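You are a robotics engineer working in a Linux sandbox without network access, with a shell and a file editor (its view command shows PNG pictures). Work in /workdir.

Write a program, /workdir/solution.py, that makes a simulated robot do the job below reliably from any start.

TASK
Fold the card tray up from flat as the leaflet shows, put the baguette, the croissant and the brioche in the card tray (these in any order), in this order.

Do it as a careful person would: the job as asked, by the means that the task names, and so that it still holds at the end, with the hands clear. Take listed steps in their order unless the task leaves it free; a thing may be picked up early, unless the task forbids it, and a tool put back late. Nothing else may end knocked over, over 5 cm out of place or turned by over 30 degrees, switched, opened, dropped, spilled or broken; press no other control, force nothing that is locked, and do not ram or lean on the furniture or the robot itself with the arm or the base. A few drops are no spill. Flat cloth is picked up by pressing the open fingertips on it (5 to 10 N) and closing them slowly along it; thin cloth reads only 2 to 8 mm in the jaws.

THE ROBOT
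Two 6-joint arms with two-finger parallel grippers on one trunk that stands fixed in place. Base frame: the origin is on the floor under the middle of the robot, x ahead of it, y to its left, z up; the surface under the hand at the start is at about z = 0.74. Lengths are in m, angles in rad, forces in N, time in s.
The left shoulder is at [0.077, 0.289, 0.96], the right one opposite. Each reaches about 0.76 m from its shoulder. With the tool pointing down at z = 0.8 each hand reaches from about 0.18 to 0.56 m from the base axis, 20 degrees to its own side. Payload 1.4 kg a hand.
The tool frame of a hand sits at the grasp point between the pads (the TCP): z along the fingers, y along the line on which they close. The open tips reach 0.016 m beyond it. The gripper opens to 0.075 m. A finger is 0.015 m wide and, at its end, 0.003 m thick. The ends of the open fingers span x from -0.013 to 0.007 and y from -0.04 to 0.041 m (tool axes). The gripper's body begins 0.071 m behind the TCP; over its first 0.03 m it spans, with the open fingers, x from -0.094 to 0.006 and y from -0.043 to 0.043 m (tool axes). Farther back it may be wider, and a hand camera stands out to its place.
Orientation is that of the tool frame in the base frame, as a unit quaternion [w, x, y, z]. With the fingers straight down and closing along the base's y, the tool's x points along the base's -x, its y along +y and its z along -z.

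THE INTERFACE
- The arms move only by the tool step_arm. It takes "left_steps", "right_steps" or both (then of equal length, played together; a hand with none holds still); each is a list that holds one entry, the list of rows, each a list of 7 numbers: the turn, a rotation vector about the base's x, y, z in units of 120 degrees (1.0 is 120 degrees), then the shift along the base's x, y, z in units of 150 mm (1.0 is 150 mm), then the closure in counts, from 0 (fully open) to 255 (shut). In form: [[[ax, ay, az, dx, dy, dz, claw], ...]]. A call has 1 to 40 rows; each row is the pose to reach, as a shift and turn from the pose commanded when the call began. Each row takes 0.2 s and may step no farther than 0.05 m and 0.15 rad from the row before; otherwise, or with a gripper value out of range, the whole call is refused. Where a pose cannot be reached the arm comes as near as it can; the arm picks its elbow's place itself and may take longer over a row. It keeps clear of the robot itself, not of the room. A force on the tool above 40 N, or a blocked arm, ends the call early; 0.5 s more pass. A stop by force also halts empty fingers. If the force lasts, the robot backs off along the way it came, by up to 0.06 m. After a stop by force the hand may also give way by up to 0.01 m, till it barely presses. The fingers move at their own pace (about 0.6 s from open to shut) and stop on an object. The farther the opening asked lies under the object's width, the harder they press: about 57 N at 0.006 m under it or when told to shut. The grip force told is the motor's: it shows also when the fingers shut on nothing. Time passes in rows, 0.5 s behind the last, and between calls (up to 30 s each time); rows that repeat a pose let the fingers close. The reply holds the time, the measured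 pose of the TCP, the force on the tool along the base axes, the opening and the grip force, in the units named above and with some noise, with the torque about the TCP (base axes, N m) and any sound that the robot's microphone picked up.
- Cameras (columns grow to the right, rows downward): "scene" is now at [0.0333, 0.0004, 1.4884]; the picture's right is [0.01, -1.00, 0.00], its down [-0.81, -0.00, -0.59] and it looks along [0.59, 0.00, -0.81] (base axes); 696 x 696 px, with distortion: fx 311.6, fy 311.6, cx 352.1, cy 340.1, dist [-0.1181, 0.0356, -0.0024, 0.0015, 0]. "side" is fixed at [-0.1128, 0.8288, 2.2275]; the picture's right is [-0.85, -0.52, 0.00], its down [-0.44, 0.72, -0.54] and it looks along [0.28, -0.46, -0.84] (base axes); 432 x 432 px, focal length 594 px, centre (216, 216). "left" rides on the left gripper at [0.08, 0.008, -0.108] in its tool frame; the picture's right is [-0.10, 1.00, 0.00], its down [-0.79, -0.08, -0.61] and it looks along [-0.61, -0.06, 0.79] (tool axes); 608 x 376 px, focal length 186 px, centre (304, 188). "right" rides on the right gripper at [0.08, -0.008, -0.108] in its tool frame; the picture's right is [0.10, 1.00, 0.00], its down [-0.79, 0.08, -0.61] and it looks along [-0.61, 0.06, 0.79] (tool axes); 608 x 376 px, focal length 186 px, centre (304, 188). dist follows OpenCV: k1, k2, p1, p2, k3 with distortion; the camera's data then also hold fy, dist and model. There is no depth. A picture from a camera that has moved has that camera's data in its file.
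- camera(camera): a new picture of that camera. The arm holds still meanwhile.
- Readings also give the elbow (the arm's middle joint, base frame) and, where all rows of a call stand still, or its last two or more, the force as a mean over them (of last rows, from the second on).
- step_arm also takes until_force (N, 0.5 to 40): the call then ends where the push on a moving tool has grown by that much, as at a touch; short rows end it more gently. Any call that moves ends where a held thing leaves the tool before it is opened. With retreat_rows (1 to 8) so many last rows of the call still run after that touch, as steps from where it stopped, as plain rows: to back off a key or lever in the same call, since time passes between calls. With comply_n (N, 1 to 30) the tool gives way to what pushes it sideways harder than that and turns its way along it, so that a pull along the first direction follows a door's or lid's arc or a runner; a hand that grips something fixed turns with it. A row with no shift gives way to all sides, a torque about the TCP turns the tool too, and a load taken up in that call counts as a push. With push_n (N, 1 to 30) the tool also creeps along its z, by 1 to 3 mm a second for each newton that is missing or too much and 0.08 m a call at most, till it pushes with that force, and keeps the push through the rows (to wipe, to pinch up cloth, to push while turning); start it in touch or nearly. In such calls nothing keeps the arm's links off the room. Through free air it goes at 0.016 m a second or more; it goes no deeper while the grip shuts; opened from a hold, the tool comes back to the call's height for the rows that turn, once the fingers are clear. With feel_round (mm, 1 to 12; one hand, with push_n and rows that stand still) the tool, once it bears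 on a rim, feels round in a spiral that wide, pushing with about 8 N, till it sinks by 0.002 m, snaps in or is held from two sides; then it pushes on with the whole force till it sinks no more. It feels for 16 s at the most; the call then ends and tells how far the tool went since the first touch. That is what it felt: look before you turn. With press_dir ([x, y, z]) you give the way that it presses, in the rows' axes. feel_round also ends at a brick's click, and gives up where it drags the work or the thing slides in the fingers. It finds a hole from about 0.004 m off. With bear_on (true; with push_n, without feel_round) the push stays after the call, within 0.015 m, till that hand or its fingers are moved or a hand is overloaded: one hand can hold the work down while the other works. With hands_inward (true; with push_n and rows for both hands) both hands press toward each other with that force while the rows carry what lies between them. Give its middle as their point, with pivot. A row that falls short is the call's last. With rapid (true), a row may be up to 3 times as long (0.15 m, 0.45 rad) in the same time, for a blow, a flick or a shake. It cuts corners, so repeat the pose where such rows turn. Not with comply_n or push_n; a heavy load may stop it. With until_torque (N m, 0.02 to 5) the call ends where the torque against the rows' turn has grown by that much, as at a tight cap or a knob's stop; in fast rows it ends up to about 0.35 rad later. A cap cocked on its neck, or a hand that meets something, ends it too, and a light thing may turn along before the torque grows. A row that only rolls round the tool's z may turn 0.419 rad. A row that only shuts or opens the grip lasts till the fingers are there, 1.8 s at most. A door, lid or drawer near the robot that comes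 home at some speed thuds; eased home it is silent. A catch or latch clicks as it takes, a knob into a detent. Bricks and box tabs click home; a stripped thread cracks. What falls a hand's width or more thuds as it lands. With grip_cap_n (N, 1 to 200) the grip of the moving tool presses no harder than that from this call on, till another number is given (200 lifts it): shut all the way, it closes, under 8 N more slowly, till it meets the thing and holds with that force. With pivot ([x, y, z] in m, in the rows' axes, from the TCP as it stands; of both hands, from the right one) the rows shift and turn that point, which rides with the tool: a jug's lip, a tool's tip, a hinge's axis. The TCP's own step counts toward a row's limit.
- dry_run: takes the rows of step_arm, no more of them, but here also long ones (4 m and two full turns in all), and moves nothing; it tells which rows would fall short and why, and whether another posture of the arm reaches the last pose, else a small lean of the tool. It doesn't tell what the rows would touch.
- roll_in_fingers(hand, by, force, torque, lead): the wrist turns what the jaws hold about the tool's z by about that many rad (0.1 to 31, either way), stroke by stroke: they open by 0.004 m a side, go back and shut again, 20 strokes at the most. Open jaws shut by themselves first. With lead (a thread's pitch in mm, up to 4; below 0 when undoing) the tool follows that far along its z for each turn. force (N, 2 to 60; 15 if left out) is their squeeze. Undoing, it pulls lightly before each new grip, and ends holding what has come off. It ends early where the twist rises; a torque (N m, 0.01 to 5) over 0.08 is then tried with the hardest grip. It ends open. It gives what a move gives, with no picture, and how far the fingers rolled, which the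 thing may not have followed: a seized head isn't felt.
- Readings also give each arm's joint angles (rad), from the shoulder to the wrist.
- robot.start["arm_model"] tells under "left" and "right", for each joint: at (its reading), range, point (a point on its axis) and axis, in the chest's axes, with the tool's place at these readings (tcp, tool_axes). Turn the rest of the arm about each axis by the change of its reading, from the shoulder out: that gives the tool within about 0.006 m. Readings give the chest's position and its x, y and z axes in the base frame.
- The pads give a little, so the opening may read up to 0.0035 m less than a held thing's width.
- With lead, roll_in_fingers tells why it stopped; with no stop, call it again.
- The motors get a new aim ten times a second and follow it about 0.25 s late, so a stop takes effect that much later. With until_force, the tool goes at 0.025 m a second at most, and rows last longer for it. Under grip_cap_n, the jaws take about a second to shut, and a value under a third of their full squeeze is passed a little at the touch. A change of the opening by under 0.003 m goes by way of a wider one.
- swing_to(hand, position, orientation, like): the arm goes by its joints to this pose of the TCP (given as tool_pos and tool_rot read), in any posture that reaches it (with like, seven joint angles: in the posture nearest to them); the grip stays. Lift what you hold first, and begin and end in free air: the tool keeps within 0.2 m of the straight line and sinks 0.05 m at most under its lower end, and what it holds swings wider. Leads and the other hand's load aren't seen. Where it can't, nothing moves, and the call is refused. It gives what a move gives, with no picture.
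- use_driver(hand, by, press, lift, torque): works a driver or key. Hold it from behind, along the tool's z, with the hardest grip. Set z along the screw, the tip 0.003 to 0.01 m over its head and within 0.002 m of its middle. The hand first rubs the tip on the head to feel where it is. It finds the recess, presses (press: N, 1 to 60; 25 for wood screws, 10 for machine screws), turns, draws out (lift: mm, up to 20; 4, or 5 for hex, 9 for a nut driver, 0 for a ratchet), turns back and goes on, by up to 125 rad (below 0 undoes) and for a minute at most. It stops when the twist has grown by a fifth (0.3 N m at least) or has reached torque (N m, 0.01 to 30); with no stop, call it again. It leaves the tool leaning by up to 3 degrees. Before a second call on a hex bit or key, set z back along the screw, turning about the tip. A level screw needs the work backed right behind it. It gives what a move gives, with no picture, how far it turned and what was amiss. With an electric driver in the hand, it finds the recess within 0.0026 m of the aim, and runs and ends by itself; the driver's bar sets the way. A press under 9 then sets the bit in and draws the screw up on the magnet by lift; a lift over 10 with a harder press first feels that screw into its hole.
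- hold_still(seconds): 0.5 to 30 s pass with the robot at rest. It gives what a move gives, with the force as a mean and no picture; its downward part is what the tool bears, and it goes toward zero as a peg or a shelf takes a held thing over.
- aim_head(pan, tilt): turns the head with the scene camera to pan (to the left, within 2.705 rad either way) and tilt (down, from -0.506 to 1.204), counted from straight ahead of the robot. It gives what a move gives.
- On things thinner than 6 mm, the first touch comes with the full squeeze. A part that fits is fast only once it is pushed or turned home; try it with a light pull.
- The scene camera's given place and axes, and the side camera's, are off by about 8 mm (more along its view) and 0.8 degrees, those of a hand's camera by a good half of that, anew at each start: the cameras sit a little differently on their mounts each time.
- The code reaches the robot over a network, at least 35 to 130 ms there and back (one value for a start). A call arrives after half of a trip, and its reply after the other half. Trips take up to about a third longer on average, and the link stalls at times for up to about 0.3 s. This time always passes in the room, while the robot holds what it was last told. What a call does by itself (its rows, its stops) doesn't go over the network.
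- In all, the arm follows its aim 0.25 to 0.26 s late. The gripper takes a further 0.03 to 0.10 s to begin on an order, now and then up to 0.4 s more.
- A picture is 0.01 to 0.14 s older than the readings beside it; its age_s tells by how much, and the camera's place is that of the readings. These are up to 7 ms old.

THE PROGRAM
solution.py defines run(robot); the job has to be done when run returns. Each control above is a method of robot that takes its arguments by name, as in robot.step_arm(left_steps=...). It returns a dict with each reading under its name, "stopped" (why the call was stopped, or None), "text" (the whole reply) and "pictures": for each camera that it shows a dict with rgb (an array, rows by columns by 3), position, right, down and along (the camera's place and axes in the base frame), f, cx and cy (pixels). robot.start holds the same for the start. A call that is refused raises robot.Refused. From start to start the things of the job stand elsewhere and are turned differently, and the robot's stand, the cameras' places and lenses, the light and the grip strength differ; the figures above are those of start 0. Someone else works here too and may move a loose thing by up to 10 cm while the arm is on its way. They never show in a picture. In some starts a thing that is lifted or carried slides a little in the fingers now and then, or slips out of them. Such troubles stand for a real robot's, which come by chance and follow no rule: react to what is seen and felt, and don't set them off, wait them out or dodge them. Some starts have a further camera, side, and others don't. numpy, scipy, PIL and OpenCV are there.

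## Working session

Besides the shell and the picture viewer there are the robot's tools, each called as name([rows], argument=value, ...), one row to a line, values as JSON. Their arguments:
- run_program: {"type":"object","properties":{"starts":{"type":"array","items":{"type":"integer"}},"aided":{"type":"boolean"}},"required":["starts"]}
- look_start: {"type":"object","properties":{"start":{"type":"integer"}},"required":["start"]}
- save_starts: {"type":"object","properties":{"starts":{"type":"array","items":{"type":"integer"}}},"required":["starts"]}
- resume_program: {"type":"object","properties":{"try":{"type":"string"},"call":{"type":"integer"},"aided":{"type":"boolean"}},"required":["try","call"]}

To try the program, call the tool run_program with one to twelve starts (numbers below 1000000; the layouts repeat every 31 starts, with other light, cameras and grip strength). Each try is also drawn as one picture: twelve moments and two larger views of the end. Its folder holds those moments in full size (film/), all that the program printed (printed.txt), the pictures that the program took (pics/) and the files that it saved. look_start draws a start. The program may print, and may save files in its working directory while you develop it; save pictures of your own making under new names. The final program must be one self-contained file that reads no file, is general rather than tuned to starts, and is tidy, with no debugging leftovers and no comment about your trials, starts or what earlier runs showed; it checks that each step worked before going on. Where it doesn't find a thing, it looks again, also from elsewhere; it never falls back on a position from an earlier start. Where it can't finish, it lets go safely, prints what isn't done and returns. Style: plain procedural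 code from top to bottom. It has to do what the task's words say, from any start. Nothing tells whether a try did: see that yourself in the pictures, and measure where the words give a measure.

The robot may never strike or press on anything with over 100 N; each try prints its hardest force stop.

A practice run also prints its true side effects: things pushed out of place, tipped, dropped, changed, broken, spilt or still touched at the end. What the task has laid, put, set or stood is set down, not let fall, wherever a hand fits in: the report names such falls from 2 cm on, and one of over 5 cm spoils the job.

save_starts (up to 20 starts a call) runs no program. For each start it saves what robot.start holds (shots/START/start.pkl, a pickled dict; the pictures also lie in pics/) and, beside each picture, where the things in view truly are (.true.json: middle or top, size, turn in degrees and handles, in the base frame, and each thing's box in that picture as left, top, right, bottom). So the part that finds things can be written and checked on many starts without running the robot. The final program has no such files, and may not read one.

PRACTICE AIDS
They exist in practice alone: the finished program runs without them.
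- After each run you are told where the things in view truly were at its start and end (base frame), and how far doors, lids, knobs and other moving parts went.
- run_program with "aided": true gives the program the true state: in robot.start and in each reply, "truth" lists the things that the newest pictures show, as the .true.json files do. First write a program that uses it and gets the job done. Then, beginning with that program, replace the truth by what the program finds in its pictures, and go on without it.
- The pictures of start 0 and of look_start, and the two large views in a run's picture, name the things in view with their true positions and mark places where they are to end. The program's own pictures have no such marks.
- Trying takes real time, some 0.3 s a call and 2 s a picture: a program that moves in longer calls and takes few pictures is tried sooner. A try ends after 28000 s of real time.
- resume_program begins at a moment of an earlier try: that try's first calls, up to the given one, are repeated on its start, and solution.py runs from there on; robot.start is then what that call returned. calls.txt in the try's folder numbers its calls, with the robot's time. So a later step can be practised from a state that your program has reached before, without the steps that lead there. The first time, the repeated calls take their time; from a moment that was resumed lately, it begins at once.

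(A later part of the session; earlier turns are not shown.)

```bash
cd /workdir; ls; wc -l src/*.py solution.py; cat b.sh
```

```text
__pycache__
b.sh
dev
last.sh
lg.sh
mk.sh
pics
runs
shots
solution.py
src
start0
v
   373 src/a_arm.py
   338 src/b_see.py
   532 src/c_fold.py
   245 src/d_bread.py
    48 src/dbg.py
    75 src/e_run.py
    14 src/m_a.py
     9 src/m_b.py
    19 src/m_r.py
     8 src/m_w.py
  1620 solution.py
  3281 total
./mk.sh src/a_arm.py src/dbg.py src/b_see.py src/c_fold.py src/d_bread.py src/e_run.py "$@"
```

```bash
cd /workdir; cat src/a_arm.py src/dbg.py src/e_run.py src/m_b.py
```

```text
"""Folds the card tray from its flat blank and puts the three breads in it.

Tray frame: origin in the middle of the base, x (v) across the tray and away from the robot,
y (u) along the tray and to the left, z up. Angles are in degrees, except those of the joints.
"""
from itertools import product
from types import SimpleNamespace

import cv2
import numpy as np
from scipy.ndimage import map_coordinates
from scipy.optimize import least_squares
from scipy.spatial.transform import Rotation

A = np.array
UP = A([0, 0, 1.0])
DOWN = np.diag([-1.0, 1, -1])
SIDE = {'left': 1, 'right': -1}
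OTHER = {'left': 'right', 'right': 'left'}

# The arm: link lengths, joint ranges, joint stiffness (N m/rad) and the lag that friction causes (rad).
UPPER, FORE, FORE_OFFSET, WRIST = 0.264, 0.245, 0.0603, 0.0739
TOOL = A([0.044, 0, 0.1662])
TIP = A([0.001, 0, 0.016])
LOW = A([-2.583, -1.535, 0.035, -1.535, 0.035, -2.059])
HIGH = A([3.019, 2.059, 3.054, 1.535, 3.106, 2.059])
STIFFNESS = A([80, 80, 80, 15, 12, 10.0])
LAG = A([7, 19, 16, 17, 14, 13]) * 1e-3

# Balls that cover forearm, wrist and hand: link, centre and radius in mm.
BALLS = A([[0, -5, -7, -13, 44], [0, -2, 3, -67, 47], [0, 0, 0, -120, 35], [0, 30, 0, -180, 40],
           [0, 60, -10, -256, 66], [1, 10, -19, 21, 20], [1, -55, 2, -25, 32], [1, -71, -18, 4, 21],
           [1, 10, -7, -69, 46], [2, 3, 19, -5, 53], [3, -107, 43, -87, 4], [3, -81, -22, -103, 16],
           [3, -34, 21, -91, 14], [3, -26, -56, -86, 6], [3, 121, -15, -132, 4], [3, -29, 66, -38, 14],
           [3, -3, -60, -18, 12], [3, 56, 1, -118, 13]]) * [1, 0.001, 0.001, 0.001, 0.001]

# Kept clear round the trunk's axis, and the farthest that a pressing hand is aimed past its place.
TRUNK, STRAIN = 0.142, 0.118

# Points on the underside of the gripper's body and on its camera, in the tool frame.
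HULL = A([(x, y, z) for x in np.linspace(-0.094, 0.006, 6) for y in np.linspace(-0.043, 0.043, 5)
          for z in (-0.071, -0.1, -0.13)] + [(x, y, -0.095) for x in (0.06, 0.09, 0.11) for y in (-0.025, 0.025)]
         + [(x * t, y * t, -0.071 * t) for x in (-0.08, -0.04, 0) for y in (-0.025, 0.025) for t in (0.55, 0.8)])

S = SimpleNamespace()


class Trouble(Exception):
    """A move was stopped, or a step did not work."""


# ---------------------------------------------------------------- geometry and kinematics

def turn_of(vector):
    return Rotation.from_rotvec(vector).as_matrix()


def vector_of(R):
    return Rotation.from_matrix(R).as_rotvec()


def polar(angle):
    return A([np.cos(np.radians(angle)), np.sin(np.radians(angle))])


def bearing(x, y):
    return (np.degrees(np.arctan2(y, x)) + 60) % 360 - 60


def rx(angle):
    c, s = polar(angle)
    return A([[1, 0, 0], [0, c, -s], [0, s, c]])


def ry(angle):
    c, s = polar(angle)
    return A([[c, 0, s], [0, 1, 0], [-s, 0, c]])


def rz(angle):
    c, s = polar(angle)
    return A([[c, -s, 0], [s, c, 0], [0, 0, 1]])


def yaw_of(R):
    return np.degrees(np.arctan2(R[1, 0], R[0, 0]))


def links(hand, joints):
    """Axes and origin of the forearm, the two wrist links and the tool."""
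    s, q = SIDE[hand], np.degrees(joints)
    base = rz(-s * q[0])
    fore = base @ ry(q[1] + q[2])
    wrist = fore @ ry(q[3])
    roll = wrist @ rx(-s * (q[4] - 90))
    tool = roll @ rz(-s * q[5])
    elbow = A([0.06, s * 0.3, 0.9595]) + base @ ([0.02, 0, 0] + ry(q[1]) @ [0, 0, UPPER])
    first = elbow + fore @ [-FORE_OFFSET, 0, FORE]
    second = first + wrist @ [0, 0, WRIST]
    return [(first, fore), (second, wrist), (second, roll), (second + tool @ TOOL, tool)]


def forward(hand, joints):
    return links(hand, joints)[-1]


def inverse(hand, p, R):
    """Joint angles for a pose of the TCP, and the cosine of the elbow's bend (over 1: out of reach)."""
    s = SIDE[hand]
    w = p - R @ TOOL - [0.06, s * 0.3, 0.9595]
    heading = np.arctan2(w[1], w[0])
    local = rz(-np.degrees(heading)) @ R
    pitch = np.arctan2(local[0, 2], local[2, 2]) % (2 * np.pi)
    tilt = -np.arcsin(np.clip(local[1, 2], -1, 1))
    roll = np.radians(yaw_of(rx(-np.degrees(tilt)) @ ry(-np.degrees(pitch)) @ local))
    r, z = np.hypot(w[0], w[1]) - 0.02 - WRIST * np.sin(pitch), w[2] - WRIST * np.cos(pitch)
    lower = np.hypot(FORE, FORE_OFFSET)
    stretch = (r * r + z * z - UPPER ** 2 - lower ** 2) / (2 * UPPER * lower)
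    bend = np.arccos(np.clip(stretch, -1, 1))
    shoulder = np.arctan2(r, z) - np.arctan2(lower * np.sin(bend), UPPER + lower * np.cos(bend))
    elbow = bend + np.arctan2(FORE_OFFSET, FORE)
    return A([-s * heading, shoulder, elbow, pitch - shoulder - elbow, np.pi / 2 - s * tilt, -s * roll]), stretch


def tip_jacobian(hand, joints):
    def tip(q):
        p, R = forward(hand, q)
        return p + R @ TIP
    return (A([tip(joints + step) for step in np.eye(6) * 1e-5]) - tip(joints)).T / 1e-5


def wind_up(hand, joints, push):
    """How far the soft joints must be aimed past their place for the tip to push like this."""
    return tip_jacobian(hand, joints).T @ push / STIFFNESS if np.any(push) else np.zeros(6)


def balls(hand, joints):
    frames = A([np.c_[R * [1, SIDE[hand], 1], p] for p, R in links(hand, joints)])
    return np.einsum('kij,kj->ki', frames[BALLS[:, 0].astype(int)], np.c_[BALLS[:, 1:4], np.ones(len(BALLS))])


def shapes(hand, targets, farthest=0.88, careful=True):
    """The arm's balls at these targets, as it stands and as it is aimed; None if one is out of reach."""
    found = []
    for p, R, _, push in targets:
        joints, stretch = inverse(hand, p, R)
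        for q in (joints, joints + wind_up(hand, joints, push)):
            if stretch > farthest or (q < LOW + 0.04).any() or (q > HIGH - 0.04).any():
                return None
            found.append(balls(hand, q))
        if (np.hypot(*found[-2][:, :2].T) - BALLS[:, 4]).min() < TRUNK or careful and brushes(hand, p, R):
            return None
    return A(found)


def gap(one, other):
    apart = np.linalg.norm(one[:, None, :, None] - other[None, :, None], axis=-1)
    return (apart - BALLS[:, 4:] - BALLS[:, 4]).min()


def row(hand, p, R, claw):
    p0, R0 = S.aim[hand]
    return [*(vector_of(R @ R0.T) / np.radians(120)).tolist(), *((p - p0) / 0.15).tolist(), claw]


def passes(hand, targets, shape):
    """Whether the arm keeps clear of the robot's body at these targets, with a little to spare."""
    if (shape[..., 0] - BALLS[:, 4]).min() > 0.22:
        return True
    rows = [row(hand, A([0.36, SIDE[hand] * 0.25, 0.88]), targets[0][1], 0)]
    rows += [row(hand, p - [0.007, 0, 0], R, 0) for p, R, _, _ in targets]
    return 'body' not in S.robot.dry_run(**{hand + '_steps': [rows]})['text']


def plan(hand, rest, *works):
    """Picks an option (cost, key, targets) for the other hand and for each of this hand's works, arms apart."""
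    def reachable(arm, options):
        found = [(cost, key, targets, shapes(arm, targets)) for cost, key, targets in options]
        return [option for option in found if option[3] is not None]

    def price(option, other):
        room = gap(option[3], other[3])
        return option[0] + 100 * max(0.018 - room, 0) if room > 0.004 else np.inf

    rest, works = reachable(OTHER[hand], rest), [reachable(hand, work) for work in works]
    own = A([other[0] for other in rest])
    prices = [A([[price(option, other) for option in work] for other in rest]) for work in works]
    while rest and all(works):
        totals = own + sum(table.min(1) for table in prices)
        k = totals.argmin()
        if totals[k] == np.inf:
            break
        picks = [table[k].argmin() for table in prices]
        if not passes(OTHER[hand], *rest[k][2:]):
            own[k] = np.inf
        for table, work, pick in zip(prices, works, picks):
            if not passes(hand, *work[pick][2:]):
                table[:, pick] = np.inf
        if own[k] + sum(table[k, pick] for table, pick in zip(prices, picks)) < np.inf:
            log('plan', round(totals[k],2), rest[k][1][0], np.round(np.degrees(vector_of(rest[k][1][1]@DOWN))))  #D
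            return [rest[k][1]] + [work[pick][1] for work, pick in zip(works, picks)]
        log('plan: body')  #D
    raise Trouble('the two hands cannot both reach the tray')


# ---------------------------------------------------------------- moving

def keep(reply):
    if 'left_tool_pos' in reply:
        S.last = reply
    S.clicks += sum(line.count('click') for line in reply.get('text', '').splitlines() if line.startswith('heard'))
    note(reply)  #D
    return reply


def measured(hand):
    w, x, y, z = S.last[hand + '_tool_rot']
    return A(S.last[hand + '_tool_pos']), Rotation.from_quat([x, y, z, w]).as_matrix()


def opening(hand):
    return S.last[hand + '_opening']


def claw_for(width):
    return int(np.clip(round(255 * (1 - width / 0.075)), 0, 255))


def settle(hand, p, R):
    """Notes that the hand is aimed at this pose and pushes on nothing."""
    S.aim[hand] = S.goal[hand] = (A(p, float), R)
    S.push[hand], S.wound[hand] = np.zeros(3), np.zeros(6)


def check(reply):
    if reply['stopped'] or 'out of reach' in reply['text']:
        for hand in SIDE:
            settle(hand, *measured(hand))
        raise Trouble(reply['stopped'] or 'a pose is out of reach')


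def swing(hand, p, R):
    x, y, z, w = Rotation.from_matrix(R).as_quat().tolist()
    like = np.insert(inverse(hand, A(p), R)[0], 2, 0).tolist()
    reply = keep(S.robot.swing_to(hand=hand, position=A(p, float).tolist(), orientation=[w, x, y, z], like=like))
    settle(hand, p, R)
    check(reply)


def target(p, R, claw=None, push=(0, 0, 0)):
    return A(p, float), R, claw, A(push, float)


def between(a, b, count):
    turn = vector_of(b[1] @ a[1].T)
    return [(a[0] + (b[0] - a[0]) * t, turn_of(turn * t) @ a[1], b[2], a[3] + (b[3] - a[3]) * t)
            for t in np.arange(1, count + 1) / count]


def subdivide(starts, paths, step, twist, ramp, least):
    """Rows through the targets of each hand, in step with one another."""
    rows = {hand: [starts[hand]] for hand in paths}
    for targets in zip(*paths.values()):
        legs = {hand: (rows[hand][-1], (p, R, rows[hand][-1][2] if claw is None else claw, push))
                for hand, (p, R, claw, push) in zip(paths, targets)}
        count = max(max(np.linalg.norm(b[0] - a[0]) / step, np.linalg.norm(vector_of(b[1] @ a[1].T)) / twist,
                        np.linalg.norm(b[3] - a[3]) / ramp, least) for a, b in legs.values())
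        for hand, (a, b) in legs.items():
            rows[hand] += between(a, b, int(np.ceil(count - 1e-6)))
    return {hand: rows[hand][1:] for hand in paths}


def lead(hand, rows, gain):
    """Aims that make the soft, rubbing joints follow the rows and push as the rows ask."""
    now = inverse(hand, *measured(hand))[0]
    aim = inverse(hand, *S.aim[hand])[0] - S.wound[hand]
    lag, aims = LAG * gain, []
    for p, R, claw, push in rows:
        wanted = inverse(hand, p, R)[0]
        moving = abs(wanted - now) > 3e-4
        aim = np.where(moving, wanted + lag * np.sign(wanted - now), np.clip(aim, wanted - lag, wanted + lag))
        now = np.where(moving, wanted, now)
        S.wound[hand] = wind_up(hand, wanted, push)
        aims.append(target(*forward(hand, aim + S.wound[hand]), claw))
    return aims


def off_the_body(hand, aims):
    """The aims, those nearest to the robot moved out a little if the arm would meet its body."""
    room = A([(balls(hand, inverse(hand, p, R)[0])[:, 0] - BALLS[:, 4]).min() for p, R, _, _ in aims])
    nearest = np.nonzero(room < min(room.min() + 0.02, 0.22))[0]
    for _ in range(4 if len(nearest) and min(aim[0][2] for aim in aims) < 0.87 else 0):
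        rows = [row(hand, *aims[k][:3]) for k in nearest[-40:]]
        if 'body' not in S.robot.dry_run(**{hand + '_steps': [rows]})['text']:
            break
        log('  nudge', hand, round(room.min(), 3))  #D
        for k in nearest:
            aims[k][0][0] += 0.003
    return aims


def play(paths, step=0.02, twist=0.08, ramp=3.0, least=1, gain=0.9, **options):
    """Moves hands through their targets (TCP, axes, claw, push). A hand left out keeps its push."""
    rows = subdivide({h: (*S.goal[h], S.claw[h], S.push[h]) for h in paths}, paths, step, twist, ramp, least)
    aims = subdivide({h: target(*S.aim[h], S.claw[h]) for h in paths},
                     {h: off_the_body(h, lead(h, rows[h], gain)) for h in paths}, 0.048, 0.145, 1, 1)
    for hand in paths:
        S.goal[hand], S.push[hand] = rows[hand][-1][:2], rows[hand][-1][3]
    for first in range(0, len(aims[hand]), 40):
        steps = {}
        for hand in paths:
            part = aims[hand][first:first + 40]
            steps[hand + '_steps'] = [[row(hand, *aim[:3]) for aim in part]]
            S.aim[hand], S.claw[hand] = part[-1][:2], part[-1][2]
        reply = keep(S.robot.step_arm(**steps, **options))
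        if 'left the tool' in (reply['stopped'] or ''):
            bearing_down = {h: [target(*S.goal[h], push=S.push[h])] for h in SIDE if h not in paths and S.push[h].any()}
            for hand in SIDE:
                settle(hand, *measured(hand))
            if bearing_down:
                play(bearing_down, gain=0)
            return reply
        check(reply)
    return reply


def go(hand, targets, **how):
    return play({hand: targets}, **how)


def travel(hand, targets):
    return go(hand, targets, step=0.04, twist=0.13)


def picture(camera):
    return {**keep(S.robot.camera(camera=camera))['pictures'][camera], 'name': camera}


def give(R, push):
    """How far the fingertip stays behind its reading when it pushes."""
    return 0.0003 * push - 0.0002 * R[:, 2] * (R[:, 2] @ push)


def on_tray(hand, place, R, claw=None, push=(0, 0, 0), point=TIP):
    """Target that brings a point of the tool to a place; place, axes and push are in the tray frame."""
    origin, T = S.frame[hand]
    push, axes = A(push, float), S.tilt[hand] @ T @ R
    return target(origin + T @ (place + give(R, push) - R @ (point - TIP)) - axes @ TIP, axes, claw, T @ push)


def axes_on_tray(hand):
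    return S.frame[hand][1].T @ S.tilt[hand].T @ measured(hand)[1]


def tip_on_tray(hand, point=TIP):
    (origin, T), (p, R) = S.frame[hand], measured(hand)
    return T.T @ (p + R @ TIP - give(R, S.push[hand]) - origin) + axes_on_tray(hand) @ (point - TIP)


def felt(hand):
    """The tip's push in the tray frame, from how far the joints stay behind their aim."""
    joints = inverse(hand, *measured(hand))[0]
    behind = inverse(hand, *S.aim[hand])[0] - joints
    behind -= np.clip(behind, -LAG / 2, LAG / 2)
    weighted = tip_jacobian(hand, joints).T / (STIFFNESS * LAG)[:, None]
    return S.frame[hand][1].T @ np.linalg.lstsq(weighted, behind / LAG, rcond=None)[0]


def pointing(hand, lean=0, pitch=0, yaw=0):
    """Fingers down and closing along the tray (yaw 90: across it), leaning to the hand's side and to the robot."""
    return ry(-pitch) @ rx(-SIDE[hand] * lean) @ rz(-SIDE[hand] * yaw) @ DOWN


import pickle
np.set_printoptions(precision=4,suppress=True,linewidth=200)
TRUTH={}; DUMP=[]
LOG=[]
def log(*a):
    if not str(a[0]).startswith('   crease'): LOG.append(' '.join(map(str,a)))
CALLS=[0]
def note(r):
    CALLS[0]+=1
    for t in r.get('truth',[]): TRUTH[t['name']]=t
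    std=('t:','left_','right_','chest','head pan','stops so far','left joints allow','right joints allow')
    x=[l[:160] for l in r.get('text','').split('\n') if l and not l.startswith(std)]
    if x and 'left_tool_pos' in r and not r.get('pictures'): log('  NOTE',*x)
def now(n): return TRUTH.get('card tray '+n,{}).get('now',np.nan)
SH={'front wall':'F','back wall':'B','right front ear':'RFe','right back ear':'RBe','left front ear':'LFe','left back ear':'LBe','right outer wall':'Ro','right wall top':'Rt','right inner wall':'Ri','left outer wall':'Lo','left wall top':'Lt','left inner wall':'Li'}
def ang(tag=''):
    T=TRUTH; t=T.get('card tray')
    if t: log('    #%d'%(CALLS[0]-1),tag,'tray',t['centre'],t['yaw'],'tilt',t['tilt'],' '.join(f"{v}={T['card tray '+k]['now']:.0f}" for k,v in SH.items() if 'card tray '+k in T and abs(T['card tray '+k]['now'])>0.5))
def angs():
    T=TRUTH; t=T.get('card tray')
    return t and ' '.join(f"{v}={T['card tray '+k]['now']:.0f}" for k,v in SH.items() if 'card tray '+k in T and abs(T['card tray '+k]['now']-S.__dict__.setdefault('said',{}).get(k,0))>1.2 and not S.said.update({k:T['card tray '+k]['now']}))
def true_angles(T):
    g=lambda n:T.get('card tray '+n,{}).get('now',0); r={}
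    for a,an in((1,'back'),(-1,'front')):
        r['wall',a]=g(an+' wall')
        for b,bn in((1,'left'),(-1,'right')):
            r['ear',a,b]=g(f'{bn} {an} ear'); r['outer',b]=g(bn+' outer wall'); r['top',b]=g(bn+' wall top'); r['inner',b]=g(bn+' inner wall')
    return r
def trayframe():
    t=TRUTH['card tray']; return A(t['centre']),rz((t['yaw']+180)%180-90)
def where(h,at=TIP): return np.round(tip_on_tray(h,at)*1000,1)
def dump(tag,h,c):
    DUMP.append(dict(tag=tag,hand=h,pic=c,meas={a:measured(a) for a in SIDE},eye=dict(S.eye),frame=dict(getattr(S,'frame',{})),truth=dict(TRUTH),angles=dict(S.angle),tilt=dict(S.tilt),loading=S.loading,unsure=set(S.unsure)))
def flush(): pickle.dump(DUMP,open('dump.pkl','wb')); open('log.txt','w').write('\n'.join(LOG)+'\n')

def resume(robot,walls=(1,-1),ears=(),ends=()):
    begin(robot)
    for h in SIDE: swing(h, measured(h)[0]+0.01*UP, measured(h)[1])
    for a in walls: S.angle['wall',a]=85; S.standing.add(('wall',a))
    for b in ears: S.angle['ear',1,b]=S.angle['ear',-1,b]=85; S.standing.add(('ears',b))
    for b in ends: S.angle.update({(name, b): 90 for name in ('outer', 'top', 'inner')})
    survey(); first_look()
    ang('resumed')

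def seen_picture(guess):
    top,value,poly=S.seen; i,j=((CORNER-guess[:2])/CELL).astype(int)
    im=cv2.polylines(np.uint8(top[...,::-1]).copy(),[np.int32((CORNER-poly)[:,::-1]/CELL)],True,(0,255,0)); cut=(slice(max(i-60,0),i+60),slice(j-60,j+60))
    cv2.imwrite('see_%03d.png'%CALLS[0],np.hstack([im[cut],np.uint8(np.dstack([value[cut]*255]*3))]))


# ---------------------------------------------------------------- the job

def begin(robot):
    S.robot, S.standing, S.unsure, S.loading, S.clicks = robot, set(), set(), False, 0
    S.bias, S.head_turned, S.board_home = np.zeros(3), False, None
    S.aim, S.goal, S.push, S.wound, S.claw, S.eye, S.white = {}, {}, {}, {}, {}, {}, {}
    S.tilt = {hand: np.eye(3) for hand in SIDE}
    S.angle = {crease[0]: 0 for _, creases in PANELS.values() for crease in creases}
    keep(robot.start)
    for hand in SIDE:
        settle(hand, *measured(hand))
        S.claw[hand] = claw_for(opening(hand))


def back_off():
    """After trouble: lets go of what is held low over the table and takes both hands up."""
    for hand in SIDE:
        p, R = measured(hand)
        settle(hand, p, R)
        if 0.001 < opening(hand) < 0.06 and p[2] < 0.83:
            keep(S.robot.step_arm(**{hand + '_steps': [[[0] * 6 + [claw_for(opening(hand) + 0.015)]] * 5]}))
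            S.claw[hand] = claw_for(opening(hand))
    for hand in SIDE:
        p, R = measured(hand)
        for way in ([0, 0, 0.07], [0.02, 0, 0.07], [-0.02, 0, 0.07]):
            try:
                swing(hand, p + way, R)
                break
            except (Trouble, S.robot.Refused):
                continue


def attempt(step, *args, distance=None):
    """Does a step, with the tray first shifted to the distance if one is given; after trouble looks and begins anew."""
    for k in range(5):
        try:
            survey()
            if distance:
                x, nearer, farther = distance
                make_room(x)
                shift(x + 0.005 * (k > 1), nearer, farther / (1 + k % 2), 3 - k % 2)
            log('STEP', step.__name__, args)  #D
            step(*args)
            S.unsure.clear()
            return
        except (Trouble, S.robot.Refused) as trouble:
            log('TROUBLE', step.__name__, trouble)  #D
            back_off()
            if k == 4:
                raise Trouble(str(trouble))


def run(robot):
    begin(robot)
    undone = ['the tray is not folded', 'no bread is in it']
    try:
        for hand in SIDE:
            swing(hand, *parking(hand))
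        attempt(first_look)
        edge = S.edge + S.bias[0]
        x = max(0.385, edge + 0.04)
        attempt(fold_wall, -1, distance=(max(0.37, edge + 0.04), 0.008, 0.01))
        attempt(fold_wall, 1, distance=(x, 0.008, 0.022))
        for step, hand in ((fold_ears, 'left'), (fold_ears, 'right'), (fold_end, 'right'), (fold_end, 'left')):
            attempt(step, hand, distance=(x, 0.014, 0.025))
        del undone[0]
        attempt(clear_up)
        undone = ['the %s is not in the tray' % name for name in load()]
    except (Trouble, robot.Refused) as trouble:
        undone.append(str(trouble))
    finally:  #D
        flush()  #D
    print('Not done: ' + '; '.join(undone) if undone else 'Done: the tray is folded and the three breads are in it.')

def run(robot):
  try:
    resume(robot,ears=(1,-1),ends=(1,-1))
    S.loading=True; survey()
    S.board_home=S.board; push_board(A([0.0,-0.07]))
    attempt(clear_up)
    log('missing', load())
  finally: flush()
```

resume_program(try="078_start20", call=373, aided=true)

```text
start 20: the program crashed; ended at 629 s after 16 calls; force stops 0; side effects: none; picture: runs/083_start20/film.png
truly, at the start (base frame, m): card tray middle [0.389, 0.123, 0.741], turned -83.0 degrees; baguette middle [0.581, -0.311, 0.77], turned 173.0 degrees; card tray inside top [0.393, 0.123, 0.742], turned -83.0 degrees; croissant middle [0.407, -0.291, 0.771], turned 173.0 degrees; brioche middle [0.499, -0.271, 0.78], turned 173.0 degrees; card tray front wall middle [0.279, 0.109, 0.741], turned to 0.0 degrees (shut 90.0, open 0.0); card tray right front ear middle [0.3, -0.038, 0.741], turned to 0.0 degrees (shut 90.0, open 0.0); wooden bread board middle [0.494, -0.301, 0.746], turned 173.0 degrees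; card tray right outer wall middle [0.406, -0.009, 0.741], turned to 0.0 degrees (shut 90.0, open 0.0); card tray right wall top middle [0.409, -0.033, 0.741], turned to 0.0 degrees (shut 90.0, open 0.0); card tray right inner wall middle [0.412, -0.057, 0.741], turned to 0.0 degrees (shut 90.0, open 0.0); card tray left front ear middle [0.262, 0.256, 0.741], turned to 0.0 degrees (shut 90.0, open 0.0); card tray left outer wall middle [0.372, 0.255, 0.741], turned to 0.0 degrees (shut 90.0, open 0.0); card tray left wall top middle [0.369, 0.279, 0.741], turned to 0.0 degrees (shut 90.0, open 0.0); card tray back wall middle [0.499, 0.137, 0.741], turned to 0.0 degrees (shut 90.0, open 0.0); card tray right back ear middle [0.516, -0.01, 0.741], turned to 0.0 degrees (shut 90.0, open 0.0)
truly, at the end (base frame, m): card tray middle [0.394, 0.112, 0.741], turned -92.0 degrees; baguette middle [0.581, -0.311, 0.77], turned 173.0 degrees; card tray inside top [0.398, 0.112, 0.742], turned -92.0 degrees; croissant middle [0.407, -0.291, 0.771], turned 173.0 degrees; brioche middle [0.499, -0.271, 0.78], turned 173.0 degrees; card tray front wall middle [0.304, 0.114, 0.763], turned to 86.1 degrees (shut 90.0, open 0.0); card tray left wall top middle [0.397, 0.221, 0.785], turned to 88.4 degrees (shut 90.0, open 0.0); card tray left inner wall middle [0.397, 0.218, 0.764], turned to 90.7 degrees (shut 90.0, open 0.0); card tray left outer wall middle [0.397, 0.223, 0.763], turned to 89.3 degrees (shut 90.0, open 0.0); card tray left front ear middle [0.347, 0.222, 0.764], turned to 89.6 degrees (shut 90.0, open 0.0); card tray back wall middle [0.484, 0.109, 0.763], turned to 86.2 degrees (shut 90.0, open 0.0); card tray right wall top middle [0.391, 0.003, 0.785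], turned to 89.7 degrees (shut 90.0, open 0.0); card tray right inner wall middle [0.391, 0.006, 0.763], turned to 89.3 degrees (shut 90.0, open 0.0); card tray right outer wall middle [0.391, 0.001, 0.763], turned to 89.3 degrees (shut 90.0, open 0.0); card tray right front ear middle [0.341, 0.005, 0.764], turned to 89.6 degrees (shut 90.0, open 0.0); card tray right back ear middle [0.441, 0.002, 0.764], turned to 89.6 degrees (shut 90.0, open 0.0)
truly, parts that move: card tray front wall turns from 90 (shut) to 0 (open) degrees: 0 at the start, 0 to 86.1 on the way, 86.1 at the end; card tray right front ear turns from 90 (shut) to 0 (open) degrees: 0 at the start, 0 to 89.6 on the way, 89.6 at the end; card tray right outer wall turns from 90 (shut) to 0 (open) degrees: 0 at the start, 0 to 89.3 on the way, 89.3 at the end; card tray right wall top turns from 90 (shut) to 0 (open) degrees: 0 at the start, 0 to 89.7 on the way, 89.7 at the end; card tray right inner wall turns from 90 (shut) to 0 (open) degrees: 0 at the start, 0 to 89.3 on the way, 89.3 at the end; card tray left front ear turns from 90 (shut) to 0 (open) degrees: 0 at the start, 0 to 89.6 on the way, 89.6 at the end; card tray left outer wall turns from 90 (shut) to 0 (open) degrees: 0 at the start, 0 to 89.3 on the way, 89.3 at the end; card tray left wall top turns from 90 (shut) to 0 (open) degrees: 0 at the start, 0 to 88.4 on the way, 88.4 at the end
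Traceback (most recent call last):
  File "solution.py", line 1615, in run
    resume(robot,ears=(1,-1),ends=(1,-1))
    ~~~~~~^^^^^^^^^^^^^^^^^^^^^^^^^^^^^^^
  File "solution.py", line 415, in resume
    survey(); first_look()
              ~~~~~~~~~~^^
  File "solution.py", line 948, in first_look
    locate('left')
    ~~~~~~^^^^^^^^
  File "solution.py", line 653, in locate
    raise Trouble('the tray is not where it was')
<run_path>.Trouble: the tray is not where it was
```

```bash
cd /workdir; cat src/b_see.py
```

```text
# ---------------------------------------------------------------- the tray's shape

# Creases: long walls at v = WALL, ears at u = EAR, end walls at u = END, their tops and inner walls beyond.
WALL, EAR, END, TOP, INNER = 0.0885, 0.1084, 0.1108, 0.1548, 0.1597
HEIGHT, FLAP = 0.0442, 0.0918


def outline(corners, a=1, b=1):
    """Points 4 mm apart round a panel of the flat blank."""
    corners = A(corners) * [a, b]
    sides = [np.linspace(p, q, int(np.linalg.norm(q - p) / 0.004) + 1, endpoint=False)
             for p, q in zip(corners, np.roll(corners, -1, 0))]
    return np.insert(np.vstack(sides), 2, 0.001, axis=1)


def oblong(v0, v1, u0, u1):
    return [(v0, u0), (v1, u0), (v1, u1), (v0, u1)]


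def make_panels():
    """Each panel's outline and its creases (name, axis, side, place), from the outermost to the base."""
    ear = [(0.091, EAR), (0.1311, EAR), (0.1271, 0.168), (0.114, 0.1933), (0.095, 0.1933), (0.091, 0.189)]
    panels = {'base': (outline(oblong(-WALL, WALL, -END, END)), [])}
    for a, b in product((1, -1), repeat=2):
        wall, outer, top = (('wall', a), 0, a, WALL), (('outer', b), 1, b, END), (('top', b), 1, b, TOP)
        panels['slot', a, b] = outline(oblong(0.029, 0.066, 0.1043, 0.1083), a, b), []
        panels['wall', a] = outline(oblong(WALL, WALL + HEIGHT, -EAR, EAR), a), [wall]
        panels['ear', a, b] = outline(ear, a, b), [(('ear', a, b), 1, b, EAR), wall]
        panels['outer', b] = outline(oblong(-0.0895, 0.0895, END, TOP), 1, b), [outer]
        panels['top', b] = outline(oblong(-0.0875, 0.0875, TOP, INNER), 1, b), [top, outer]
        panels['inner', b] = (outline([(-0.087, INNER), (0.087, INNER), (0.0839, 0.2026), (-0.0839, 0.2026)], 1, b),
                              [(('inner', b), 1, b, INNER), top, outer])
    return dict(sorted(panels.items(), key=lambda item: len(item[1][1])))


PANELS = make_panels()


def known():
    """The panels that are not in the midst of being folded."""
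    return [name for name, (_, creases) in PANELS.items() if not any(crease[0] in S.unsure for crease in creases)]


def folded(name, angles):
    points, creases = PANELS[name][0].copy(), PANELS[name][1]
    for crease, axis, side, place in creases:
        (c, s), out, z = polar(angles.get(crease, 0)), side * points[:, axis] - place, points[:, 2]
        points[:, axis], points[:, 2] = side * (place + c * out - s * z), s * out + c * z
    return points


# ---------------------------------------------------------------- seeing

def camera_pose(c):
    U, _, V = np.linalg.svd(A([c['right'], c['down'], c['along']], float))
    return U @ V, A(c['position'], float)


def project(c, points, pose=None):
    R, t = pose or camera_pose(c)
    X = (A(points) - t) @ R.T
    depth = np.maximum(X[..., 2], 1e-3)
    x, y = np.clip(X[..., 0] / depth, -3, 3), np.clip(X[..., 1] / depth, -3, 3)
    if 'dist' in c:
        k1, k2, p1, p2, k3 = c['dist']
        r2 = x * x + y * y
        g = 1 + r2 * (k1 + r2 * (k2 + r2 * k3))
        x, y = x * g + 2 * p1 * x * y + p2 * (r2 + 2 * x * x), y * g + p1 * (r2 + 2 * y * y) + 2 * p2 * x * y
    return np.stack([c['cx'] + c['f'] * x, c['cy'] + c.get('fy', c['f']) * y], -1)


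def sample(image, at, outside=0):
    return map_coordinates(image, [at[..., 1], at[..., 0]], order=1, cval=outside)


def silhouette(c, pose, angles, names=PANELS, border=0):
    """Where the tray should look white. Its outside does not: it takes on the colour of the table."""
    mask, faces = np.zeros(A(c['rgb'].shape[:2]) + 2 * border, np.uint8), []
    for name in names:
        points = folded(name, angles)
        middle = points.mean(0)
        normal = np.cross(points[0] - middle, points[len(points) // 4] - middle)
        steep = abs(normal[2]) < 0.7 * np.linalg.norm(normal)
        outside = steep and (normal[:2] @ middle[:2]) * (normal @ (pose[1] - middle)) > 0
        faces.append((steep / np.linalg.norm(pose[1] - middle), points, int(name[0] != 'slot' and not outside)))
    for _, points, white in sorted(faces, key=lambda face: face[0]):
        cv2.fillPoly(mask, [np.int32((project(c, points, pose) + border) * 16)], white, shift=4)
    return mask.astype(np.float32)


def white_of(rgb, mask):
    inside = rgb[mask > 0].astype(np.float32)
    if len(inside) < 200:
        raise Trouble('the tray is not in view')
    return np.median(inside[inside[:, 2] >= np.percentile(inside[:, 2], 70)], 0)


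def warmth(tint):
    return (tint[..., 0] - tint[..., 2]) / (tint[..., 0] + tint[..., 2] + 0.05)


def materials(c):
    """How much each pixel looks like card and like wood, and a level that steps from the one to the other.

    Under the hand the finished tray is dim and takes on some of the bread's colour, so there only the hue tells.
    """
    tint = c['rgb'] / c['white']
    hue = warmth(tint)
    if S.loading and c['name'] != 'scene':
        wood = np.clip((hue - 0.15) / 0.07, 0, 1)
        return 1 - wood, wood * (hue < 0.36), -2 * np.clip(hue, 0.1, 0.26)
    wood = np.clip((hue - 0.07) / 0.08, 0, 1)
    return (1 - wood) * np.clip((tint[..., 2] - 0.3) / 0.15, 0, 1), wood, tint[..., 2] - 0.45 * tint[..., 0]


def crust(rgb, white):
    """How much each pixel looks like bread, which is redder than the wood."""
    redness = np.log((rgb[..., 0] / white[0] + 0.04) / (rgb[..., 2] / white[2] + 0.04))
    return np.float32(np.clip((redness - np.median(redness[redness > 0.25]) - 0.1) / 0.15, 0, 1))


def slide(c, pose, angles, evidence, reach):
    """The camera's pose, turned so that the tray's silhouette covers the most card and the least wood."""
    mask = cv2.resize(silhouette(c, pose, angles, border=reach), None, fx=0.5, fy=0.5, interpolation=cv2.INTER_AREA)
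    score = cv2.matchTemplate(mask, cv2.resize(evidence, None, fx=0.5, fy=0.5), cv2.TM_CCORR)
    shift = 2 * A(cv2.minMaxLoc(score)[3]) - reach
    return turn_of(A([shift[1], -shift[0], 0]) / c['f'] * 0.8) @ pose[0], pose[1]


def edges(c, pose, angles, wood, level, reach):
    """For the outline points on the silhouette: which they are, where the edge is seen, and its normal."""
    mask = silhouette(c, pose, angles)
    shape = [folded(name, angles) for name in known()]
    points, ahead = np.vstack(shape), np.vstack([np.roll(part, -1, 0) for part in shape])
    at, way = project(c, points, pose), project(c, ahead, pose) - project(c, points, pose)
    way /= np.linalg.norm(way, axis=1, keepdims=True) + 1e-9
    normal = way[:, ::-1] * [1, -1]
    side = np.round(sample(mask, at - 2 * normal, np.nan) - sample(mask, at + 2 * normal, np.nan))
    index = np.nonzero((abs(side) == 1) & ((points - pose[1]) @ pose[0][2] > 0.03))[0]
    at, way, normal = at[index], way[index], normal[index] * side[index, None]
    steps = np.arange(-reach - 1.5, reach + 1.6, 0.5)
    line = at[:, None] + steps[:, None] * normal[:, None]
    profile = sum(sample(level, line + k * way[:, None], np.nan) for k in (-1, 0, 1)) / 3
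    parts = (sample(wood, line + normal[:, None])[:, 4:] > 0.4) & (sample(wood, line - 1.5 * normal[:, None])[:, :-4] < 0.9)
    drop = np.nan_to_num(profile[:, :-4] - profile[:, 4:]) * parts
    rows, best = np.arange(len(index)), np.clip(drop.argmax(1), 1, drop.shape[1] - 2)
    a, b, d = (drop[rows, best + k] for k in (-1, 0, 1))
    offset = steps[best + 2] + 0.25 * np.clip((a - d) / np.minimum(a - 2 * b + d, -1e-6), -2, 2)
    good = b > 0.08
    return index[good], (at + offset[:, None] * normal)[good], normal[good]


def fit_tray(c, pose, pivot, spread, reach, held=None):
    """The camera's pose in the tray frame and the creases' angles, or None.

    The camera may turn about the pivot and shift by about spread. Held points hide a part of the picture.
    """
    c['white'] = white_of(c['rgb'], silhouette(c, pose, S.angle))
    card, wood, level = materials(c)
    if held is not None:
        for image in (card, wood):
            cv2.fillConvexPoly(image, np.int32(hull_of(project(c, held, pose))), 0)
    loose = [name for name, angle in S.angle.items() if name[0] in ('wall', 'ear') and 0 < abs(angle) != 90]

    def guess(x):
        Q = turn_of(x[:3])
        return (pose[0] @ Q.T, pivot + Q @ (pose[1] - pivot) + x[3:6]), {
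            **S.angle, **{name: S.angle[name] + change for name, change in zip(loose, x[6:])}}

    def misses(x):
        view, bent = guess(x)
        points = np.vstack([folded(name, bent) for name in known()])[index]
        return np.sum((project(c, points, view) - seen) * normal, 1)

    def cost(x):
        miss = misses(x) / softness
        return np.r_[np.sign(miss) * np.sqrt(np.log1p(miss ** 2)), x / scale]

    scale = np.r_[spread, [5] * len(loose)]
    x, view = np.zeros(len(scale)), slide(c, pose, S.angle, np.float32(0.4 * card - wood), reach)
    for width, softness in ((10, 5), (10, 1.7), (7, 1.2), (4, 0.7), (2.5, 0.5)):
        index, seen, normal = edges(c, view, guess(x)[1], wood, level, width)
        x = least_squares(cost, x, x_scale=scale, max_nfev=12).x
        view = guess(x)[0]
    mask = cv2.erode(silhouette(c, *guess(x), known()), np.ones((5, 5)))
    log('   fit',(abs(misses(x)) < 1).sum(),len(index),round(float((mask * wood).sum() / (mask * card).sum()),3),np.degrees(x[:3]).round(1),(x[3:6]*1000).round(1),x[6:].round())  #D
    S.dbg=guess(x),seen  #D
    if (abs(misses(x)) < 1).sum() < (120 if c['name'] == 'scene' else 40) or (mask * wood).sum() > (1.5 if S.loading else 0.06) * (mask * card).sum():
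        return None
    return guess(x)


def apex(rgb, guess):
    """The pixel at the end of a dark finger that points up in the picture."""
    x, y = int(guess[0]) - 25, int(guess[1]) - 25
    patch = cv2.resize(rgb[y:y + 55, x:x + 50].max(2).astype(np.float32), None, fx=6, fy=6, interpolation=cv2.INTER_CUBIC)
    dark = patch < (np.percentile(patch[-40:], 10) + np.percentile(patch[:90], 50)) / 2
    labels = cv2.connectedComponents(dark.astype(np.uint8))[1]
    rows, columns = np.nonzero(labels == np.bincount(labels[-3], dark[-3]).argmax())
    return A([x, y]) + (A([columns[rows < rows.min() + 9].mean(), rows.min()]) + 0.5) / 6 - 0.5


def calibrate(hand):
    """Finds where the camera sits on the hand from the open fingertips in its pictures."""
    (p, R), shots = S.goal[hand], []
    for offset in (0.014, -0.014, 0):
        go(hand, [target(p + [0, offset, 0], R, 0)], least=3)
        shots.append(picture(hand))
    c, brightest = shots[-1], np.max([shot['rgb'] for shot in shots], 0)
    (p, R), (axes, place) = measured(hand), camera_pose(c)
    axes, place = axes @ R, R.T @ (place - p)
    tips = A([[0.006, side * (opening(hand) / 2 + 0.002), 0.016] for side in (-1, 1)])
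    seen = A([apex(brightest, guess) for guess in project(c, tips, (axes, place))])
    shift = least_squares(lambda x: (project(c, tips, (axes, place + x)) - seen).ravel(), np.zeros(3), x_scale=0.001).x
    log('calib', hand, shift)  #D
    S.eye[hand] = axes, place + shift * (np.linalg.norm(shift) < 0.012)
    return c


def eye_pose(hand):
    """The hand camera's pose in the tray frame."""
    (axes, place), R = S.eye[hand], axes_on_tray(hand)
    return axes @ R.T, tip_on_tray(hand) + R @ (place - TIP)


def locate(hand, held=None):
    """Finds, with the hand's camera, where the tray lies by this hand's readings and how they tilt the tool."""
    c, spread = (picture(hand), [0.005] * 6) if hand in S.eye else (calibrate(hand), [0.04] * 3 + [0.01] * 3)
    dump('locate', hand, c)  #D
    fit = fit_tray(c, eye_pose(hand), tip_on_tray(hand), spread, 40, held)
    if fit is None:
        raise Trouble('the tray is not where it was')
    view, S.white[hand] = fit[0], c['white']
    (p, R), (axes, place), T = measured(hand), S.eye[hand], S.frame[hand][1]
    true = view[0].T @ axes
    S.tilt[hand] = R @ (T @ true).T
    S.frame[hand] = p + R @ TIP - T @ (view[1] + true @ (TIP - place)), T
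    log('  locate', hand, S.frame[hand][0], np.degrees(vector_of(S.tilt[hand])).round(1))  #D
    return c


# ---------------------------------------------------------------- the table from the head camera

TABLE, CELL, CORNER, CELLS = 0.74, 0.0025, A([1.0, 0.8]), (360, 600)
GRID = CORNER - np.moveaxis(np.indices(CELLS), 0, -1) * CELL
ANYWHERE = (0, 0), np.inf
BOARD = A(oblong(-0.12, 0.12, -0.105, 0.105))


def top_view(c, z, pose=None):
    """The picture laid on the level z: rows run toward the robot, columns to its right."""
    pixels = project(c, np.insert(GRID, 2, z, axis=2), pose).astype(np.float32)
    return cv2.remap(c['rgb'], pixels[..., 0], pixels[..., 1], cv2.INTER_LINEAR).astype(np.float32)


def turned(polygon, yaw):
    return polygon @ rz(yaw)[:2, :2].T


def disk(radius):
    return cv2.getStructuringElement(cv2.MORPH_ELLIPSE, (2 * radius + 1, 2 * radius + 1))


def hull_of(points):
    return cv2.convexHull(np.float32(points[:, :2]))[:, 0]


def footprint(angles):
    """The tray's outline from above when it is folded by these angles."""
    return hull_of(np.vstack([folded(name, angles) for name in PANELS]))


def search(value, polygon, yaws, rim, near):
    """Score, place and turn at which the value just inside the polygon most exceeds that just outside."""
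    half, best = int(np.linalg.norm(polygon, axis=1).max() / CELL) + rim + 2, (-np.inf,)
    far = np.linalg.norm(GRID - near[0], axis=2) > near[1]
    for yaw in yaws:
        inside = np.zeros((2 * half + 1, 2 * half + 1), np.uint8)
        cv2.fillPoly(inside, [np.int32((half - turned(polygon, yaw)[:, ::-1] / CELL) * 16)], 1, shift=4)
        inner, outer = inside - cv2.erode(inside, disk(rim)), cv2.dilate(inside, disk(rim)) - inside
        score = cv2.filter2D(value, -1, inner / inner.sum() - outer / outer.sum(), borderType=cv2.BORDER_REPLICATE)
        score[far] = -1
        if score.max() > best[0]:
            best = float(score.max()), GRID.reshape(-1, 2)[score.argmax()], yaw
    return best


def find_shape(value, polygon, near=ANYWHERE):
    yaw = search(value, polygon, range(-90, 90, 6), 5, near)[2]
    return search(value, polygon, range(yaw - 5, yaw + 6), 3, near)


def parking(hand):
    return A([0.2, SIDE[hand] * 0.5, 0.92]), rz(SIDE[hand] * 30) @ DOWN


def park(hand):
    p, R = S.goal[hand]
    if np.linalg.norm(p - parking(hand)[0]) > 0.01:
        travel(hand, [target([*p[:2], max(p[2], 0.88)], R), target(*parking(hand))])


def survey():
    """Finds the tray, the table's front edge and the bread board, with both hands out of the way."""
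    for hand in SIDE:
        park(hand)
    for pan, tilt in ((0, 0), (0.25, 0.1), (-0.25, -0.1), (0, 0.2)):
        if pan or tilt or S.head_turned:
            keep(S.robot.aim_head(pan=pan, tilt=0.94 + tilt))
            S.head_turned = bool(pan or tilt)
        c = picture('scene')
        dump('scene', None, c)  #D
        c['position'] = A(c['position']) + S.bias
        top, (axes, place) = np.log(top_view(c, TABLE + 0.03 * S.loading) + 8), camera_pose(c)
        top -= np.median(top[100:280, 150:450], (0, 1))
        pale, grey = np.clip(top[..., 2], 0, 0.7), np.clip(top[..., 2] - top[..., 0], 0, 0.4)
        _, origin, yaw = find_shape(grey + pale * (not S.loading), footprint(S.angle))
        origin, T = np.r_[origin, TABLE], rz(yaw)
        fit = fit_tray(c, (axes @ T, T.T @ (place - origin)), np.zeros(3), [0.002, 0.002, 0.1, 0.03, 0.03, 0.008], 16)
        if fit is not None:
            break
    else:
        raise Trouble('the tray is not to be seen')
    view = fit[0]
    T = axes.T @ view[0]
    origin = place - T @ view[1]
    c['position'] += UP * (TABLE + 0.001 - origin[2])
    S.tray = np.r_[origin[:2], TABLE + 0.001], rz(yaw_of(T))
    S.frame = {hand: S.tray for hand in SIDE}
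    wood = np.clip(warmth(top_view(c, TABLE) / c['white']), 0, 0.3)[:, 170:470]
    S.edge = CORNER[0] - CELL * (np.sort(wood[220:-4] - wood[224:], 1)[:, 120:280].mean(1).argmax() + 221.5)
    top = top_view(c, TABLE + 0.012)
    red = np.log(top[..., 0] + 5)
    dark = np.clip(np.median(red[warmth(top / c['white']) > 0.3]) - red, 0.1, 0.6)
    S.board = find_shape(np.maximum(np.float32(dark * (1 + (warmth(top / c['white']) > 0.03))), crust(top, c['white'])), BOARD)[1:]
    log('survey', S.tray[0], round(yaw_of(T), 1), 'edge', round(S.edge, 3), 'board', S.board, TRUTH.get('wooden bread board', {}).get('centre')); ang()  #D
    return c
```

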